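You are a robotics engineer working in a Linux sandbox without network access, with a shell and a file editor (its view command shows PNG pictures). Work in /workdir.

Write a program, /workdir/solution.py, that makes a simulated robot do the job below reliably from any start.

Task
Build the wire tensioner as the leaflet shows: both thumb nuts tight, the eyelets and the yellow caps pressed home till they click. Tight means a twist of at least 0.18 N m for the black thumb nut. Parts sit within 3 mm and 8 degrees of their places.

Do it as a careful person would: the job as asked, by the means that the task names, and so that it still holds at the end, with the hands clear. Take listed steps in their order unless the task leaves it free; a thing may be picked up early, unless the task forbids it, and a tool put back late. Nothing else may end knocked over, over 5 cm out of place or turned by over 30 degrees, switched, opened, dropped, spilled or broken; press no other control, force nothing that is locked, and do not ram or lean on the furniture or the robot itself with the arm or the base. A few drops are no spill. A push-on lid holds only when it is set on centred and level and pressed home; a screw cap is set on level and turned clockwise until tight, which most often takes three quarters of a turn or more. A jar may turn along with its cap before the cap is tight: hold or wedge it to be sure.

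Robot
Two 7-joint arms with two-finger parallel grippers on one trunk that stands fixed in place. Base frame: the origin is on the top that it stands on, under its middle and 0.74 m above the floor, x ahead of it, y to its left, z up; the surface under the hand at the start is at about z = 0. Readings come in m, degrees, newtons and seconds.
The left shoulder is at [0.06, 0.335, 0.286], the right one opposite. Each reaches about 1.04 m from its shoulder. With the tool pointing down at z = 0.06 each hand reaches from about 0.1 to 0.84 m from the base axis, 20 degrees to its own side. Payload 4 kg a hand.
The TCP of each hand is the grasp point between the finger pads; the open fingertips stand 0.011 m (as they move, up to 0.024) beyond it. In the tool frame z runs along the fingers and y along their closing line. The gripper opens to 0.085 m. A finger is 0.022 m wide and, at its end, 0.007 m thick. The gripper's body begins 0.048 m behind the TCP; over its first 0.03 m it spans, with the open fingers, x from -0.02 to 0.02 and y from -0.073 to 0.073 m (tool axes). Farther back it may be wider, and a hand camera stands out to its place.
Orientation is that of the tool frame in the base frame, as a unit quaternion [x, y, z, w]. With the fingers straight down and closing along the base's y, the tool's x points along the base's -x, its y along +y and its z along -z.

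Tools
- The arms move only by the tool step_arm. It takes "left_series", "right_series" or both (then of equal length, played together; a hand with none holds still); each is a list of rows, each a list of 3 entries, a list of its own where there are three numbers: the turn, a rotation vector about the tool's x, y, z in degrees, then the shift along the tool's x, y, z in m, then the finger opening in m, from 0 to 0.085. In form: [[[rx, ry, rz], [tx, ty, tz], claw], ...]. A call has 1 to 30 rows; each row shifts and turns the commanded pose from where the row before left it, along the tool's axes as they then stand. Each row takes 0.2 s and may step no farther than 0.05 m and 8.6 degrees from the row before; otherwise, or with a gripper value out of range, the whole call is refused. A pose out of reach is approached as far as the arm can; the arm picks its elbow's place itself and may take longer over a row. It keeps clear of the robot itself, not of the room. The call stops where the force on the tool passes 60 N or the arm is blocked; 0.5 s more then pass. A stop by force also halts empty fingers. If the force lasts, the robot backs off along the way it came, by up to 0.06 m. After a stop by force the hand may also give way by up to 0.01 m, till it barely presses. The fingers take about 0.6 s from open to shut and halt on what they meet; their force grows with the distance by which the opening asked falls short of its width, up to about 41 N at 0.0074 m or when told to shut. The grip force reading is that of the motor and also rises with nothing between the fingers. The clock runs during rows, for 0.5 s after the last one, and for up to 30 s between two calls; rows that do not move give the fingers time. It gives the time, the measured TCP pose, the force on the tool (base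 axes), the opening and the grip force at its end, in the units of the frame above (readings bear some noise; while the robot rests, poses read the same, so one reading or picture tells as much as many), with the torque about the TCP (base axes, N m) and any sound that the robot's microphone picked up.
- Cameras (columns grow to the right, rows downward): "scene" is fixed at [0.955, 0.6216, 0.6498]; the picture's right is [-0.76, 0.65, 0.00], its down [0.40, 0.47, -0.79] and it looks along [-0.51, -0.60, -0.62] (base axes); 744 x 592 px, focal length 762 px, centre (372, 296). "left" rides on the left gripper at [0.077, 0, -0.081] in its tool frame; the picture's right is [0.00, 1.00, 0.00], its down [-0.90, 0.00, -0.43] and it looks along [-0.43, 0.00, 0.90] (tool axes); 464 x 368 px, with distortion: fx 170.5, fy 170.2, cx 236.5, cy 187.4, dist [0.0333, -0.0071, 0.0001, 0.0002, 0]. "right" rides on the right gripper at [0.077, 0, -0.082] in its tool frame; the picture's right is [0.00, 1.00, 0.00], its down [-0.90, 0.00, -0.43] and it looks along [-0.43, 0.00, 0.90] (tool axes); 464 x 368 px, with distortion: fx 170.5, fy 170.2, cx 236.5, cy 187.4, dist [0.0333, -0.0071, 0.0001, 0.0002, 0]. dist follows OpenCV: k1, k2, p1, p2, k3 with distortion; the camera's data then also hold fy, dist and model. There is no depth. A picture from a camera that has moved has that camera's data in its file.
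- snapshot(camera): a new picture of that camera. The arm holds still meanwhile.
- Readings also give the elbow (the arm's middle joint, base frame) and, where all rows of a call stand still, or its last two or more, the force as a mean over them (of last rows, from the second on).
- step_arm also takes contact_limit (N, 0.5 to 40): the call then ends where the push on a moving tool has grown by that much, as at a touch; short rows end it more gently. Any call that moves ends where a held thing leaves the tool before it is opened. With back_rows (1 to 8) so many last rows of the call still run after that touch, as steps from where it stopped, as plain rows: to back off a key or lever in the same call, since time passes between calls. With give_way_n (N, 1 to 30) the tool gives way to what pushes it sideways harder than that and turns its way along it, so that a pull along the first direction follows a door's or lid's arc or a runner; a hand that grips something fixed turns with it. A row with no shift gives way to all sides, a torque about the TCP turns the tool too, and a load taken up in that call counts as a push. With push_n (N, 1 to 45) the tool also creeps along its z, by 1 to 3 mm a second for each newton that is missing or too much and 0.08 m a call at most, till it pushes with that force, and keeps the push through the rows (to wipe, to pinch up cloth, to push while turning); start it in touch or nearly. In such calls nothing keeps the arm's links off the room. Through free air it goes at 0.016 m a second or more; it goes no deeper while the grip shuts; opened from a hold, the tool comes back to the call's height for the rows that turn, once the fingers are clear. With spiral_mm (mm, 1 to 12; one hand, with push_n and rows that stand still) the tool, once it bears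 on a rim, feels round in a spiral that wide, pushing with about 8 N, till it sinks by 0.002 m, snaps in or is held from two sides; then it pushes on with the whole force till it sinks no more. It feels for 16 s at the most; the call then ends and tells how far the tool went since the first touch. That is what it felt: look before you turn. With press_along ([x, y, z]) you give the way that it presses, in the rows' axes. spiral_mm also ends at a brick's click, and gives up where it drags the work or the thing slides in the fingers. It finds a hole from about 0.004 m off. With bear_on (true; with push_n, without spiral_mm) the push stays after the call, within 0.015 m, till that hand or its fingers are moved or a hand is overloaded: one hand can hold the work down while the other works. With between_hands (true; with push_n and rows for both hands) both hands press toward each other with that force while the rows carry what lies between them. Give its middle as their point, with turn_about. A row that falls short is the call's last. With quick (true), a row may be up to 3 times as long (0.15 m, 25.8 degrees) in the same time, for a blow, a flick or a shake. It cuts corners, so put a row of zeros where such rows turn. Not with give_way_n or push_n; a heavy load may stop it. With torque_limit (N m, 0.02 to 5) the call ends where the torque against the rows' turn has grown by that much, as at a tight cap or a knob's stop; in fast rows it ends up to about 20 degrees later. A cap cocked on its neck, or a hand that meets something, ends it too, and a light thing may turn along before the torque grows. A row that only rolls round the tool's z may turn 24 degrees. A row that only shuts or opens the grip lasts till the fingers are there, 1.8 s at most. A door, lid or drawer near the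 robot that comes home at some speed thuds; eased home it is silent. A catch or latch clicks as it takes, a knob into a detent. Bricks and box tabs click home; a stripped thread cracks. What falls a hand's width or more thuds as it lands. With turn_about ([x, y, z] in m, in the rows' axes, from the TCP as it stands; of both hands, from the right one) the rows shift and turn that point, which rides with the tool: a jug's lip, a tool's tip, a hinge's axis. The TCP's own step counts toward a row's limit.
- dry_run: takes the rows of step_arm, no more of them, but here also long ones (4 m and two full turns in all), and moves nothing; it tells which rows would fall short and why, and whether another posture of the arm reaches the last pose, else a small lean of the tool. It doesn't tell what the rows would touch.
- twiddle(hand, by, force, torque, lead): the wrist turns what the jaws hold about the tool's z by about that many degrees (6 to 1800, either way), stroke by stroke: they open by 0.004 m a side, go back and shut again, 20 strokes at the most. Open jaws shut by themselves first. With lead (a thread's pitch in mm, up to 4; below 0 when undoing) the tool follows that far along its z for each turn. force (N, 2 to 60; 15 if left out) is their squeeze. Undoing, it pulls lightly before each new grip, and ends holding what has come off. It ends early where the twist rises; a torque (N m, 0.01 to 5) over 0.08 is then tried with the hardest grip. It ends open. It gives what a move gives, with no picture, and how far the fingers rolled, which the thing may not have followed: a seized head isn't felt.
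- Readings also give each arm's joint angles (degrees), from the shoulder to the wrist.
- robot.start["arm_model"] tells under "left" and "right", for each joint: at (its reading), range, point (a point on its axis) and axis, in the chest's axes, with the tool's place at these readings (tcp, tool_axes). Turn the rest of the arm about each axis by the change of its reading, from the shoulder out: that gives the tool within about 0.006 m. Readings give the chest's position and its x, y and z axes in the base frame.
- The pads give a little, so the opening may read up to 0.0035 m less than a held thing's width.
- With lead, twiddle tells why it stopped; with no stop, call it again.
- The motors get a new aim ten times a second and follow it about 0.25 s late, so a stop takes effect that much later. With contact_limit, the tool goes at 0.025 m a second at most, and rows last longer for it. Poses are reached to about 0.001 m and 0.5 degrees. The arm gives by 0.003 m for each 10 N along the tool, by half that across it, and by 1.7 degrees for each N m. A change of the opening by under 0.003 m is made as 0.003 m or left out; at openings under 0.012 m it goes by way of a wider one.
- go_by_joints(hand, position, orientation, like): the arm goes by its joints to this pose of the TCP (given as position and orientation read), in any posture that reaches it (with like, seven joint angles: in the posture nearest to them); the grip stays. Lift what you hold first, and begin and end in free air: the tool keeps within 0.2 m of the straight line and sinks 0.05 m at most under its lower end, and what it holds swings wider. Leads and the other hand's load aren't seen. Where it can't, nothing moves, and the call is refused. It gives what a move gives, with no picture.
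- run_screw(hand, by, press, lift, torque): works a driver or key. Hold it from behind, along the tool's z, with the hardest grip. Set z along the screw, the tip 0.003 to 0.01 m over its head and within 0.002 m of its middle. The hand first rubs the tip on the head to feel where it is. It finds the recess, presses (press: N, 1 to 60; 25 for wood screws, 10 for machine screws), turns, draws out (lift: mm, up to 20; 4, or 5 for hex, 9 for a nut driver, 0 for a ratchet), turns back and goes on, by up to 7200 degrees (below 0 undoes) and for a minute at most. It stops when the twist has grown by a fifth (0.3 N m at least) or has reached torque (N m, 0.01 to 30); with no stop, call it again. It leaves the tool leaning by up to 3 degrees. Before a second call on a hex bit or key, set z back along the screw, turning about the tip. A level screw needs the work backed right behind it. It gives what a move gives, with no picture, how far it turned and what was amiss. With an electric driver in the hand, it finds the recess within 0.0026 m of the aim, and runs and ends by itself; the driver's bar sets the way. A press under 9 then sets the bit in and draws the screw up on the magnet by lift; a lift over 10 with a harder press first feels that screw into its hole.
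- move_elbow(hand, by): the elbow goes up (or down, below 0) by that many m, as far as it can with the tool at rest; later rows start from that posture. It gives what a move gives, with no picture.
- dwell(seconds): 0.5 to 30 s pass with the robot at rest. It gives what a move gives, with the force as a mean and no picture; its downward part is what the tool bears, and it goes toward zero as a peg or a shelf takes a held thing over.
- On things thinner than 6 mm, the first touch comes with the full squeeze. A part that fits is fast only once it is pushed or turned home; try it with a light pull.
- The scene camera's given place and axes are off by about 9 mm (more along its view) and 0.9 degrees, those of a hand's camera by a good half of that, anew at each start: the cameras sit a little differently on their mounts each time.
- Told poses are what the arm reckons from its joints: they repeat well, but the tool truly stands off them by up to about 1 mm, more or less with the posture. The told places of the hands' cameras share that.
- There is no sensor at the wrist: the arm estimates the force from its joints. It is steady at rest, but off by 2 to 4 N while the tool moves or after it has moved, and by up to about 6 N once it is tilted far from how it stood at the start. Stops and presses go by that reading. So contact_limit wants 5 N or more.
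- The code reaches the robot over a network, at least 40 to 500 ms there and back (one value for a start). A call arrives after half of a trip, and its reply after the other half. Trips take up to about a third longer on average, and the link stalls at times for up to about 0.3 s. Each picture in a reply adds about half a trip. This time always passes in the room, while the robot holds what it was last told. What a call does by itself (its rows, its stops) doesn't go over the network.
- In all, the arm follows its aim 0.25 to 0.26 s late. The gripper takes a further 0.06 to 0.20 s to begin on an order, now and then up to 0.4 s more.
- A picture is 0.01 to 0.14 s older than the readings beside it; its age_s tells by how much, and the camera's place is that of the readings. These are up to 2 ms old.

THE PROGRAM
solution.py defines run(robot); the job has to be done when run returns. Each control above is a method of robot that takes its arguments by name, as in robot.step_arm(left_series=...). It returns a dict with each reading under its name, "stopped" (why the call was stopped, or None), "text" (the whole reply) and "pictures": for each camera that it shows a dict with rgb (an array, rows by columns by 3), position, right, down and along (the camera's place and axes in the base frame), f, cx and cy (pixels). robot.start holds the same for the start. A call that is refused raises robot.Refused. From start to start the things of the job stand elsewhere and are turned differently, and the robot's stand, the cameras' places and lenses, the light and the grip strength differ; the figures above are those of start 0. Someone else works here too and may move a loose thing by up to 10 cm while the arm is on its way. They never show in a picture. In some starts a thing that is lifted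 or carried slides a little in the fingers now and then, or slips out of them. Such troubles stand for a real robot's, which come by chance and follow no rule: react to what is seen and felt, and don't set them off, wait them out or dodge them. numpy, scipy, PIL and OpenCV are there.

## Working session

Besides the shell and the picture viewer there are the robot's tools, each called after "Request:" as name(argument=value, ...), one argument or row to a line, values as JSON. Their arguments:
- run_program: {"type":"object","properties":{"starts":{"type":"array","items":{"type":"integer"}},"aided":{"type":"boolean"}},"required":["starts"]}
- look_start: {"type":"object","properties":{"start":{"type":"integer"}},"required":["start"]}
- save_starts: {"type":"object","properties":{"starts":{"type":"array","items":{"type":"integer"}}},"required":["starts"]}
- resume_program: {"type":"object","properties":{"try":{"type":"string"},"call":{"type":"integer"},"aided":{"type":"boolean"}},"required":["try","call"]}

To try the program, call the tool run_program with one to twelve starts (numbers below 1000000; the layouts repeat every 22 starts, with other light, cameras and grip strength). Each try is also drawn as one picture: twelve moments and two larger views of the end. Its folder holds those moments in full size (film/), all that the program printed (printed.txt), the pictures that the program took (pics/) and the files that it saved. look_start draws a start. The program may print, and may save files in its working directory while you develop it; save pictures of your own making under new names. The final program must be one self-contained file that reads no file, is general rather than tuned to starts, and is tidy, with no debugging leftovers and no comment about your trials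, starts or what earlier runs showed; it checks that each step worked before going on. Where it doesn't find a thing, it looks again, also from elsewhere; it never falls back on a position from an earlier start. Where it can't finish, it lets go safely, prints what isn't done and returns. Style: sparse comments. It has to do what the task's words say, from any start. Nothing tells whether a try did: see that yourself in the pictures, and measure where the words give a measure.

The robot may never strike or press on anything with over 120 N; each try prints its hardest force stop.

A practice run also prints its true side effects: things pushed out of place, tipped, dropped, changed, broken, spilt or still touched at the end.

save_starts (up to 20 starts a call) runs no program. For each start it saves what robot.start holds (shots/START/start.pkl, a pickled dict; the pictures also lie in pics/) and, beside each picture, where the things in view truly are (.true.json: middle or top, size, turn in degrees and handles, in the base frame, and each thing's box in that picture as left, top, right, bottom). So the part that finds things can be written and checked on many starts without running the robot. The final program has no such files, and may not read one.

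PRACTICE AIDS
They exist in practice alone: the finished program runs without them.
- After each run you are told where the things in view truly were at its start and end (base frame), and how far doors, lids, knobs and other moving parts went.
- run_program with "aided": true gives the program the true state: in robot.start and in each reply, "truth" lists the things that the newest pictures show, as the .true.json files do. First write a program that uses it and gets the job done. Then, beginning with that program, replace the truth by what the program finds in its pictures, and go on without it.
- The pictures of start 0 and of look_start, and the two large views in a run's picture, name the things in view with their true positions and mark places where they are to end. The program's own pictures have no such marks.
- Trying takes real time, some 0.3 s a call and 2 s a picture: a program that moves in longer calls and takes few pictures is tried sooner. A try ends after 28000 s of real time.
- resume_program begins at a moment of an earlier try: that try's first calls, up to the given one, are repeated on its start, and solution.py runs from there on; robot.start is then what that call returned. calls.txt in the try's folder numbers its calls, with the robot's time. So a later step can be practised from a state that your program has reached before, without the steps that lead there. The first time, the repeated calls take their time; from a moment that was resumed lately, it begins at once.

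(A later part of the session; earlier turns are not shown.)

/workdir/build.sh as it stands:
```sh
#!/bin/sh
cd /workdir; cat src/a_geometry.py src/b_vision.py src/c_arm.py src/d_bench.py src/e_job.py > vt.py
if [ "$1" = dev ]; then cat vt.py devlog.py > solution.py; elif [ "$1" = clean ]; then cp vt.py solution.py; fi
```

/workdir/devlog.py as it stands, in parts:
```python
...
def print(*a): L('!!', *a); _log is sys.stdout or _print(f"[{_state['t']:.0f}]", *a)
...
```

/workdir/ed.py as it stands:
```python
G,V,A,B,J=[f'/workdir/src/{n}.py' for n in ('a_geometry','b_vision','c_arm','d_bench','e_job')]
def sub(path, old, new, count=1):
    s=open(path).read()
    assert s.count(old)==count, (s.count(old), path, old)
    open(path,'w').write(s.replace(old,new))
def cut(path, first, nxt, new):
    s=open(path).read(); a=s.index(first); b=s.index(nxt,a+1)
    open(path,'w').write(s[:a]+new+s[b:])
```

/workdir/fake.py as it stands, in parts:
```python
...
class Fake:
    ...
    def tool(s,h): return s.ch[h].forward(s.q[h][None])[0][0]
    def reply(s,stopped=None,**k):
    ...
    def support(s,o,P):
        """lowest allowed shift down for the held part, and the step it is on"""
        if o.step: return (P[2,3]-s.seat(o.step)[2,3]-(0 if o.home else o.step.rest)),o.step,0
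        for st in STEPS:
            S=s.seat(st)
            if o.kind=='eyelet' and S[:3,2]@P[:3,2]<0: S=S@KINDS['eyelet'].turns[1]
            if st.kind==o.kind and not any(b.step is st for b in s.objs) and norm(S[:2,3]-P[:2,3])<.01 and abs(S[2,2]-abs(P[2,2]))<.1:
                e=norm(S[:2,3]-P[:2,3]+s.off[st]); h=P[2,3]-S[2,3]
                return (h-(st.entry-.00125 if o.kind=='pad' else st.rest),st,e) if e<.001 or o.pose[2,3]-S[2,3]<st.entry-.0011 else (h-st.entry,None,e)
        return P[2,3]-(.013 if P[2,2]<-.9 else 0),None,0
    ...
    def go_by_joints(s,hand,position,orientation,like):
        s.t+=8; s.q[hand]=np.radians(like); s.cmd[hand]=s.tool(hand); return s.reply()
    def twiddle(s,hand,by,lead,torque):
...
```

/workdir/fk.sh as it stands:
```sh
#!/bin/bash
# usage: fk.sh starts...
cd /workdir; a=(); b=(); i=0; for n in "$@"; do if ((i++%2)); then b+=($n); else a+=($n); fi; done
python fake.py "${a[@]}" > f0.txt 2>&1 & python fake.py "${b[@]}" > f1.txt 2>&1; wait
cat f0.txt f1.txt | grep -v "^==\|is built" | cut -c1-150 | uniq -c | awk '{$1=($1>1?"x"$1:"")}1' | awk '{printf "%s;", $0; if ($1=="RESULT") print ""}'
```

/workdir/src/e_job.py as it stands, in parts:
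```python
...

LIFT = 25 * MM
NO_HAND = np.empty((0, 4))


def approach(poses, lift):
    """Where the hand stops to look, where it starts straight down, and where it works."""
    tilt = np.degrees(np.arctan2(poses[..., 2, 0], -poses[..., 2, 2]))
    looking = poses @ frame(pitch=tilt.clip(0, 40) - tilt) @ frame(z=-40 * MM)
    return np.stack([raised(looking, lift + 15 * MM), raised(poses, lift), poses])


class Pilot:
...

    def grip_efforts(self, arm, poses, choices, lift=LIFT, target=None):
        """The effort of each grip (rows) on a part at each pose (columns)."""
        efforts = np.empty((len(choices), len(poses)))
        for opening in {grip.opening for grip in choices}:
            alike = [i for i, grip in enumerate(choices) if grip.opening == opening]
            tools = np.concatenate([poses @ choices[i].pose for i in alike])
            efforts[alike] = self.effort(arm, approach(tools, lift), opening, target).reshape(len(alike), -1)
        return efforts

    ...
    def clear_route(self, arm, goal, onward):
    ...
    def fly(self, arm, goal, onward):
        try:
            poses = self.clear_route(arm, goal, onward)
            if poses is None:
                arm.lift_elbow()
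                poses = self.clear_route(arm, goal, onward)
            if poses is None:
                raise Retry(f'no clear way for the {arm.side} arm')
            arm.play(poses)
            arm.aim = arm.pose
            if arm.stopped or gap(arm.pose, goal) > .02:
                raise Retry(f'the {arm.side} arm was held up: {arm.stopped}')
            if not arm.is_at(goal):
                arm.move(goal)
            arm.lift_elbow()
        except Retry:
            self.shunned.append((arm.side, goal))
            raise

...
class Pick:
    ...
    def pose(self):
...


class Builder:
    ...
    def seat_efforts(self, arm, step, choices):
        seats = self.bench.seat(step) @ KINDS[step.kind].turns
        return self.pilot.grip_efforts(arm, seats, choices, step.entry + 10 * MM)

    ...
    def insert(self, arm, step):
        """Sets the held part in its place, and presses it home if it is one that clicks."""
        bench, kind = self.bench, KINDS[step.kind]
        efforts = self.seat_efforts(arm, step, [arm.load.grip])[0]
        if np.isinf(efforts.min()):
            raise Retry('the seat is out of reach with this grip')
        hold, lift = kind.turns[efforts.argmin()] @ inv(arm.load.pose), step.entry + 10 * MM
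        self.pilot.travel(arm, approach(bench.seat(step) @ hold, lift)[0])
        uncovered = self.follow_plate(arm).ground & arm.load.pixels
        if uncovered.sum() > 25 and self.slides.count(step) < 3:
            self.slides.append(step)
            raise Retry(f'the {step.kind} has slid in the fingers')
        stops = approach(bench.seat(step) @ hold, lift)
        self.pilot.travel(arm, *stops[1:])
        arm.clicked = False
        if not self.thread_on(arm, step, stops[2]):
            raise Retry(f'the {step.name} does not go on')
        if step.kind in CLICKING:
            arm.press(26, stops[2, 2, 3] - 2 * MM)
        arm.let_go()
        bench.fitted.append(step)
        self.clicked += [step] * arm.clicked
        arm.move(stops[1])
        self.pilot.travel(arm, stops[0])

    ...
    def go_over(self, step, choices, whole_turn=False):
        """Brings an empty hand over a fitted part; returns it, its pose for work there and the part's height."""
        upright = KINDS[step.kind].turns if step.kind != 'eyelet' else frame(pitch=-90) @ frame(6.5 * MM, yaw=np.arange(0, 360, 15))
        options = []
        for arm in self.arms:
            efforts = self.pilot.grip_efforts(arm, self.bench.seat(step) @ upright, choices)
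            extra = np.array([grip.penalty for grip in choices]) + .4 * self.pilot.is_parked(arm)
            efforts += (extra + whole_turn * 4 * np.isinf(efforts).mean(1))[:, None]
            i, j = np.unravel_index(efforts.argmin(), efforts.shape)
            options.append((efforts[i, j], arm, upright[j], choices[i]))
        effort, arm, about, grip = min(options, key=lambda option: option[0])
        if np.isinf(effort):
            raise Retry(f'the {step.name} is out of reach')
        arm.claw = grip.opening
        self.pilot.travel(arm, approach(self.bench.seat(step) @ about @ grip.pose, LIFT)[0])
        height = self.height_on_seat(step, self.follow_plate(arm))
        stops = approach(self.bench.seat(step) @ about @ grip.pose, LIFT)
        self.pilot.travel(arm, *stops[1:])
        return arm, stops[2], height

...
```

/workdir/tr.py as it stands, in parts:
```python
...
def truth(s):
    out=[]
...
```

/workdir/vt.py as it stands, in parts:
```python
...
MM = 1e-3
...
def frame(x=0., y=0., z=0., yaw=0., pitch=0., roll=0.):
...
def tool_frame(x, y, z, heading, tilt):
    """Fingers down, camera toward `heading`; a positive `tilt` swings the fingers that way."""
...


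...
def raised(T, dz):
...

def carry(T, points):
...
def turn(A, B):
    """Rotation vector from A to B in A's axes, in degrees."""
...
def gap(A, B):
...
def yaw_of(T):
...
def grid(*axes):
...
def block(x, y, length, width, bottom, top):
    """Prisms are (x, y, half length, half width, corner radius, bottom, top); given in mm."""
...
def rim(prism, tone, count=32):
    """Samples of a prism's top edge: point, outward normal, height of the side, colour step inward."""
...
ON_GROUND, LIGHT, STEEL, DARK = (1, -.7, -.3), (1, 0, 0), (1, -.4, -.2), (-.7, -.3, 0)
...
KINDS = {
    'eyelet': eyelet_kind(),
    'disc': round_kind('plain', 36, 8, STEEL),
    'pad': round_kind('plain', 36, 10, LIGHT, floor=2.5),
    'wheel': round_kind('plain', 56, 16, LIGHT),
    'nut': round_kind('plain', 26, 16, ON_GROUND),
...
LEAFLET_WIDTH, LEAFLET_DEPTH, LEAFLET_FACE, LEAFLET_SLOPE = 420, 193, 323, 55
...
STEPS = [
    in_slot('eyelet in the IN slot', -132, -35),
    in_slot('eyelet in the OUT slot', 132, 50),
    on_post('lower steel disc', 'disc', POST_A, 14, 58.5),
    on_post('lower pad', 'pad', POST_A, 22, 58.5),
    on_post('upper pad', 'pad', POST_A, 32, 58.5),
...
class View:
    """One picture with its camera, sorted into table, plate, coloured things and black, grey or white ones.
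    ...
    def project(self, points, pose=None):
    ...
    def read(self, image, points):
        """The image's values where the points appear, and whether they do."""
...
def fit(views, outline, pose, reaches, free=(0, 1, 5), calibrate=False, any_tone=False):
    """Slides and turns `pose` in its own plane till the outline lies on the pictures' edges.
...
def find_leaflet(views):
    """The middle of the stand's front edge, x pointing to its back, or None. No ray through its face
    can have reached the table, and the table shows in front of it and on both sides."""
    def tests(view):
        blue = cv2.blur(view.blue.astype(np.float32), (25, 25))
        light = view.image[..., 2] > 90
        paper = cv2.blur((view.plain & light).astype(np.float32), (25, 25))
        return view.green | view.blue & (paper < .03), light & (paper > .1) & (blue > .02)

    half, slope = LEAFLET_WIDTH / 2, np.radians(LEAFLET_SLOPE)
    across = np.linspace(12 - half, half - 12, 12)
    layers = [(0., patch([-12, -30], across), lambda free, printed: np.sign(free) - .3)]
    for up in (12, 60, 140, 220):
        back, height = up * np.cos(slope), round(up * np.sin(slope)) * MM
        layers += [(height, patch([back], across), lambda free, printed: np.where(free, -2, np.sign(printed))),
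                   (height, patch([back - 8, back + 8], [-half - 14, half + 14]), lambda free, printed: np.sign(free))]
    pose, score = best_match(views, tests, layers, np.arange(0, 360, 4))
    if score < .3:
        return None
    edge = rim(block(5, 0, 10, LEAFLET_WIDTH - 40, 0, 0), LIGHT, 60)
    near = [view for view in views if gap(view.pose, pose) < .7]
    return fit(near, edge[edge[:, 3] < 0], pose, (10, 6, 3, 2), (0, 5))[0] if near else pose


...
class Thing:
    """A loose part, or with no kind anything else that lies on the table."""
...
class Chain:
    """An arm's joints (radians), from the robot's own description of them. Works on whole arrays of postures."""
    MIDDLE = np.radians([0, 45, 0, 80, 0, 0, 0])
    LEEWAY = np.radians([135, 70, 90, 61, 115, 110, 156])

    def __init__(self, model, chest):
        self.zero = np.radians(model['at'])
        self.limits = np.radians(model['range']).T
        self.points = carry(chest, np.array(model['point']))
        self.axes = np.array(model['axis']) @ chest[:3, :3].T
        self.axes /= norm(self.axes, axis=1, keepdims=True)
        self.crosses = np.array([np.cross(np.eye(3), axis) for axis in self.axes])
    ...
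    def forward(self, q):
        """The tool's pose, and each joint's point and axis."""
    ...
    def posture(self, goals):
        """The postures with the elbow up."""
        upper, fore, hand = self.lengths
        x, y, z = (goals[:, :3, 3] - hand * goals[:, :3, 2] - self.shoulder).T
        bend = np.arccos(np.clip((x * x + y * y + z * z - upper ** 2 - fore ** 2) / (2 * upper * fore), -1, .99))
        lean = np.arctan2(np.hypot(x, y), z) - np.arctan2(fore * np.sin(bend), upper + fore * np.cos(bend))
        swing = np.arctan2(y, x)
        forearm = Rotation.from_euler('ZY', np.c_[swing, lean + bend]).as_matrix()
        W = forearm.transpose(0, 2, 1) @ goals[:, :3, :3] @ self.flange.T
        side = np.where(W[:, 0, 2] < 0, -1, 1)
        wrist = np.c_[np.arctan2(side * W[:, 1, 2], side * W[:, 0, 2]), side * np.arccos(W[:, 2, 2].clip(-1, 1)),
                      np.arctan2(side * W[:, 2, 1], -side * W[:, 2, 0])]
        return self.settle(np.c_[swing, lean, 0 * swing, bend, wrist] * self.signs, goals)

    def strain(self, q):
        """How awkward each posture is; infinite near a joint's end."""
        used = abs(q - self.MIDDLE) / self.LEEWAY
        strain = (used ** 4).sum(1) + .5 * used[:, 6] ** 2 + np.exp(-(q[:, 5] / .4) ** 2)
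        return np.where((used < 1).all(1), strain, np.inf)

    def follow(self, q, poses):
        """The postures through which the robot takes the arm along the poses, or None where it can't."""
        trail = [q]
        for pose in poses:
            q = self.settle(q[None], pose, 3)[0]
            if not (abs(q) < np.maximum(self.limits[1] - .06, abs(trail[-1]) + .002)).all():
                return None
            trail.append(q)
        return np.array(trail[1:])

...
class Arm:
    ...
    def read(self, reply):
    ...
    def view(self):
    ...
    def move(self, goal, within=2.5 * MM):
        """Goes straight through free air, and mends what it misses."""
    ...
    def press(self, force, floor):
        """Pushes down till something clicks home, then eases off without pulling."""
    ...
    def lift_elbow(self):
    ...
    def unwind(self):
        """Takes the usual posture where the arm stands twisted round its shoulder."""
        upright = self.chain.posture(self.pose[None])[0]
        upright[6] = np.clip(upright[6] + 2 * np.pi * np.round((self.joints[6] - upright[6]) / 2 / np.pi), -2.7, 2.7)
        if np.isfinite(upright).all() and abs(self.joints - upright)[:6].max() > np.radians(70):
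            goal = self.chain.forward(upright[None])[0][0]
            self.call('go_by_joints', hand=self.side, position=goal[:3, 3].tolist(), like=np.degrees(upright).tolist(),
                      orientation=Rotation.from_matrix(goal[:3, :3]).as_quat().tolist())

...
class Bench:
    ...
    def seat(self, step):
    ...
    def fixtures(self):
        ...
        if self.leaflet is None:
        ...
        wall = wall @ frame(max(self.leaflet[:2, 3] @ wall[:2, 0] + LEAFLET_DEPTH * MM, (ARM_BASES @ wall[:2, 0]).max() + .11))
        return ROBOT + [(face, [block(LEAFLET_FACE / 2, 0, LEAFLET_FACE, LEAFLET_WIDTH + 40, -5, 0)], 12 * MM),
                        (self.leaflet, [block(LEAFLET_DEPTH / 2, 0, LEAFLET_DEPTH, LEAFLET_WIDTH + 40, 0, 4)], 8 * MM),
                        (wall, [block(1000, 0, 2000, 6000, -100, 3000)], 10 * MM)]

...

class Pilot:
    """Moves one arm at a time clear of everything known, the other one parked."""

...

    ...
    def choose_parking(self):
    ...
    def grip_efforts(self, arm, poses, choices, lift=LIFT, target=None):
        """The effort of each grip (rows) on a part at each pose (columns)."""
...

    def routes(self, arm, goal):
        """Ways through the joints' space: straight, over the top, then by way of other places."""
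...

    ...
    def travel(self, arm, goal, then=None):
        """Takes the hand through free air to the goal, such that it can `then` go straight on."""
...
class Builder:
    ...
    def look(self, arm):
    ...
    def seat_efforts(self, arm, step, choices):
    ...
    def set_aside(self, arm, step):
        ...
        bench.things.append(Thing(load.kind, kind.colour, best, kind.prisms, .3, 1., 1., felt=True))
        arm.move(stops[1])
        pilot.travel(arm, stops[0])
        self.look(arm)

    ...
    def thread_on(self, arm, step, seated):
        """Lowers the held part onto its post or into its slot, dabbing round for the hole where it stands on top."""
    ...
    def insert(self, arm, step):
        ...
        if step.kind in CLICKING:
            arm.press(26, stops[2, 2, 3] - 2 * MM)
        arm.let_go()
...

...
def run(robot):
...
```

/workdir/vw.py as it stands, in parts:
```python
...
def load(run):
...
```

```bash
cd /workdir && python - <<'E'
from ed import *
sub(A,"np.radians([0, 45, 0, 80, 0, 0, 0])","np.radians([0, 45, 0, 80, 0, 60, 0])")
sub(A,"np.radians([135, 70, 90, 61, 115, 110, 156])","np.radians([150, 70, 90, 61, 140, 50, 156])")
sub(A,'''        side = np.where(W[:, 0, 2] < 0, -1, 1)
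        wrist = np.c_[np.arctan2(side * W[:, 1, 2], side * W[:, 0, 2]), side * np.arccos(W[:, 2, 2].clip(-1, 1)),
                      np.arctan2(side * W[:, 2, 1], -side * W[:, 2, 0])]
''','''        wrist = np.c_[np.arctan2(W[:, 1, 2], W[:, 0, 2]), np.arccos(W[:, 2, 2].clip(-1, 1)),
                      np.arctan2(W[:, 2, 1], -W[:, 2, 0])]
''')
sub(A,'''"""How awkward each posture is; infinite near a joint's end."""''','''"""How awkward each posture is; infinite near a joint's end or with the wrist stretched out."""''')
sub(A,"+ np.exp(-(q[:, 5] / .4) ** 2)","+ 4 * np.exp(-(q[:, 5] / .45) ** 2)")
sub(A,'''            if not (abs(q) < np.maximum(self.limits[1] - .06, abs(trail[-1]) + .002)).all():
''','''            within = (abs(q) < np.maximum(self.limits[1] - .06, abs(trail[-1]) + .002)).all()
            if not within or q[5] < min(.14, trail[0][5] - .05):
''')
sub(A,'''        """Takes the usual posture where the arm stands twisted round its shoulder."""
        upright = self.chain.posture(self.pose[None])[0]
''','''        """Takes the usual posture, well above the table, where the arm stands twisted."""
        high = raised(self.pose, max(.22 - self.pose[2, 3], 0))
        upright = self.chain.posture(high[None])[0]
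''')
sub(A,'''            goal = self.chain.forward(upright[None])[0][0]
''','''            goal = self.chain.forward(upright[None])[0][0]
            self.move(high)
''')
sub(J,'''def approach(poses, lift):
    """Where the hand stops to look, where it starts straight down, and where it works."""
    tilt = np.degrees(np.arctan2(poses[..., 2, 0], -poses[..., 2, 2]))
    looking = poses @ frame(pitch=tilt.clip(0, 40) - tilt) @ frame(z=-40 * MM)
    return np.stack([raised(looking, lift + 15 * MM), raised(poses, lift), poses])
''','''def approach(poses, step=None):
    """Where the hand stops to look, where it starts straight down, and where it works: on the table, or
    for a step on the plate, which has to be seen from well above."""
    lift, looking = 25 * MM, poses
    if step:
        tilt = np.degrees(np.arctan2(poses[..., 2, 0], -poses[..., 2, 2]))
        lift, looking = max(step.entry + 10 * MM, lift), poses @ frame(pitch=tilt.clip(0, 40) - tilt)
    return np.stack([raised(looking @ frame(z=-40 * MM), lift + 15 * MM), raised(poses, lift), poses])
''')
s=open(J).read()
s=s.replace("LIFT = 25 * MM\n","").replace("choices, lift=LIFT, target=None","choices, step=None, target=None").replace("approach(tools, lift)","approach(tools, step)")
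s=s.replace("choices, step.entry + 10 * MM)","choices, step)").replace("grip.pose, LIFT)","grip.pose, step)").replace(", LIFT)",")")
s=s.replace("hold, lift = kind.turns[efforts.argmin()] @ inv(arm.load.pose), step.entry + 10 * MM","hold = kind.turns[efforts.argmin()] @ inv(arm.load.pose)").replace("@ hold, lift)","@ hold, step)")
s=s.replace("@ upright, choices)","@ upright, choices, step)")
open(J,'w').write(s)
sub(J,'''            if poses is None:
                arm.lift_elbow()
                poses = self.clear_route(arm, goal, onward)
''','''            if poses is None:
                arm.unwind()
                arm.lift_elbow()
                poses = self.clear_route(arm, goal, onward)
''')
s=open('fake.py').read()
s=s.replace("s.cmd[hand]=s.tool(hand); return s.reply()","s.cmd[hand]=s.tool(hand); print('   * go_by_joints'); return s.reply()").replace("if e<.001 or","if e<.0012 or")
open('fake.py','w').write(s)
E
grep -n "LIFT\|lift\b" src/e_job.py; ./build.sh; time ./fk.sh $(seq 0 21)
```

```text
10:    lift, looking = 25 * MM, poses
13:        lift, looking = max(step.entry + 10 * MM, lift), poses @ frame(pitch=tilt.clip(0, 40) - tilt)
14:    return np.stack([raised(looking @ frame(z=-40 * MM), lift + 15 * MM), raised(poses, lift), poses])
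 the cap is not where it was; RESULT 0 ok t 939 calls 407 pics 89 cpu 30 [];
 no clear way for the left arm; RESULT 2 ok t 929 calls 409 pics 84 cpu 29 [];
 RESULT 4 ok t 935 calls 423 pics 88 cpu 28 [];
 * go_by_joints; RESULT 6 ok t 945 calls 413 pics 87 cpu 27 [];
 * go_by_joints;x16 found no eyelet that can be taken and fitted; not done: eyelet in the IN slot, eyelet in the OUT slot, lower steel disc, lower pad, upper pad, upper steel disc, tension wheel, thumb nut over the d; RESULT 8 FAILED t 82 calls 56 pics 24 cpu 12 [];
x2 no clear way for the left arm; RESULT 10 ok t 944 calls 410 pics 87 cpu 32 [];
 RESULT 12 ok t 1000 calls 434 pics 92 cpu 32 [];
 RESULT 14 ok t 960 calls 425 pics 85 cpu 30 [];
 RESULT 16 ok t 938 calls 410 pics 87 cpu 31 [];
 RESULT 18 ok t 1011 calls 459 pics 97 cpu 34 [];
 RESULT 20 ok t 926 calls 406 pics 85 cpu 29 [];
x2 the eyelet needs another grip; the fingers missed the eyelet; the eyelet needs another grip;x4 the fingers missed the eyelet; RESULT 1 ok t 1046 calls 451 pics 93 cpu 34 [];
 * go_by_joints;x16 found no lever that can be taken and fitted; not done: dancer arm, pulley on the plate, pulley on the dancer arm, cap over the plate pulley, cap on the pivot, cap on the dancer arm; RESULT 3 FAILED t 782 calls 305 pics 73 cpu 26 [];
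 * go_by_joints; RESULT 5 ok t 940 calls 411 pics 88 cpu 29 [];
 * go_by_joints; RESULT 7 ok t 979 calls 439 pics 92 cpu 29 [];
 * go_by_joints;x16 found no eyelet that can be taken and fitted; not done: eyelet in the IN slot, eyelet in the OUT slot, lower steel disc, lower pad, upper pad, upper steel disc, tension wheel, thumb nut over the d; RESULT 9 FAILED t 89 calls 62 pics 26 cpu 12 [];
 * go_by_joints; the lever needs another grip; RESULT 11 ok t 907 calls 398 pics 85 cpu 26 [];
 RESULT 13 ok t 935 calls 419 pics 88 cpu 28 [];
x16 found no eyelet that can be taken and fitted; not done: eyelet in the OUT slot, lower steel disc, lower pad, upper pad, upper steel disc, tension wheel, thumb nut over the discs, thumb nut over th; RESULT 15 FAILED t 144 calls 100 pics 31 cpu 13 [];
x16 found no cap that can be taken and fitted; not done: cap on the dancer arm; RESULT 17 FAILED t 1015 calls 474 pics 117 cpu 36 [];
 RESULT 19 ok t 1037 calls 463 pics 94 cpu 36 [];
 RESULT 21 ok t 1003 calls 451 pics 94 cpu 35 [];
real	5m14.490s
user	9m36.154s
sys	0m37.073s
```

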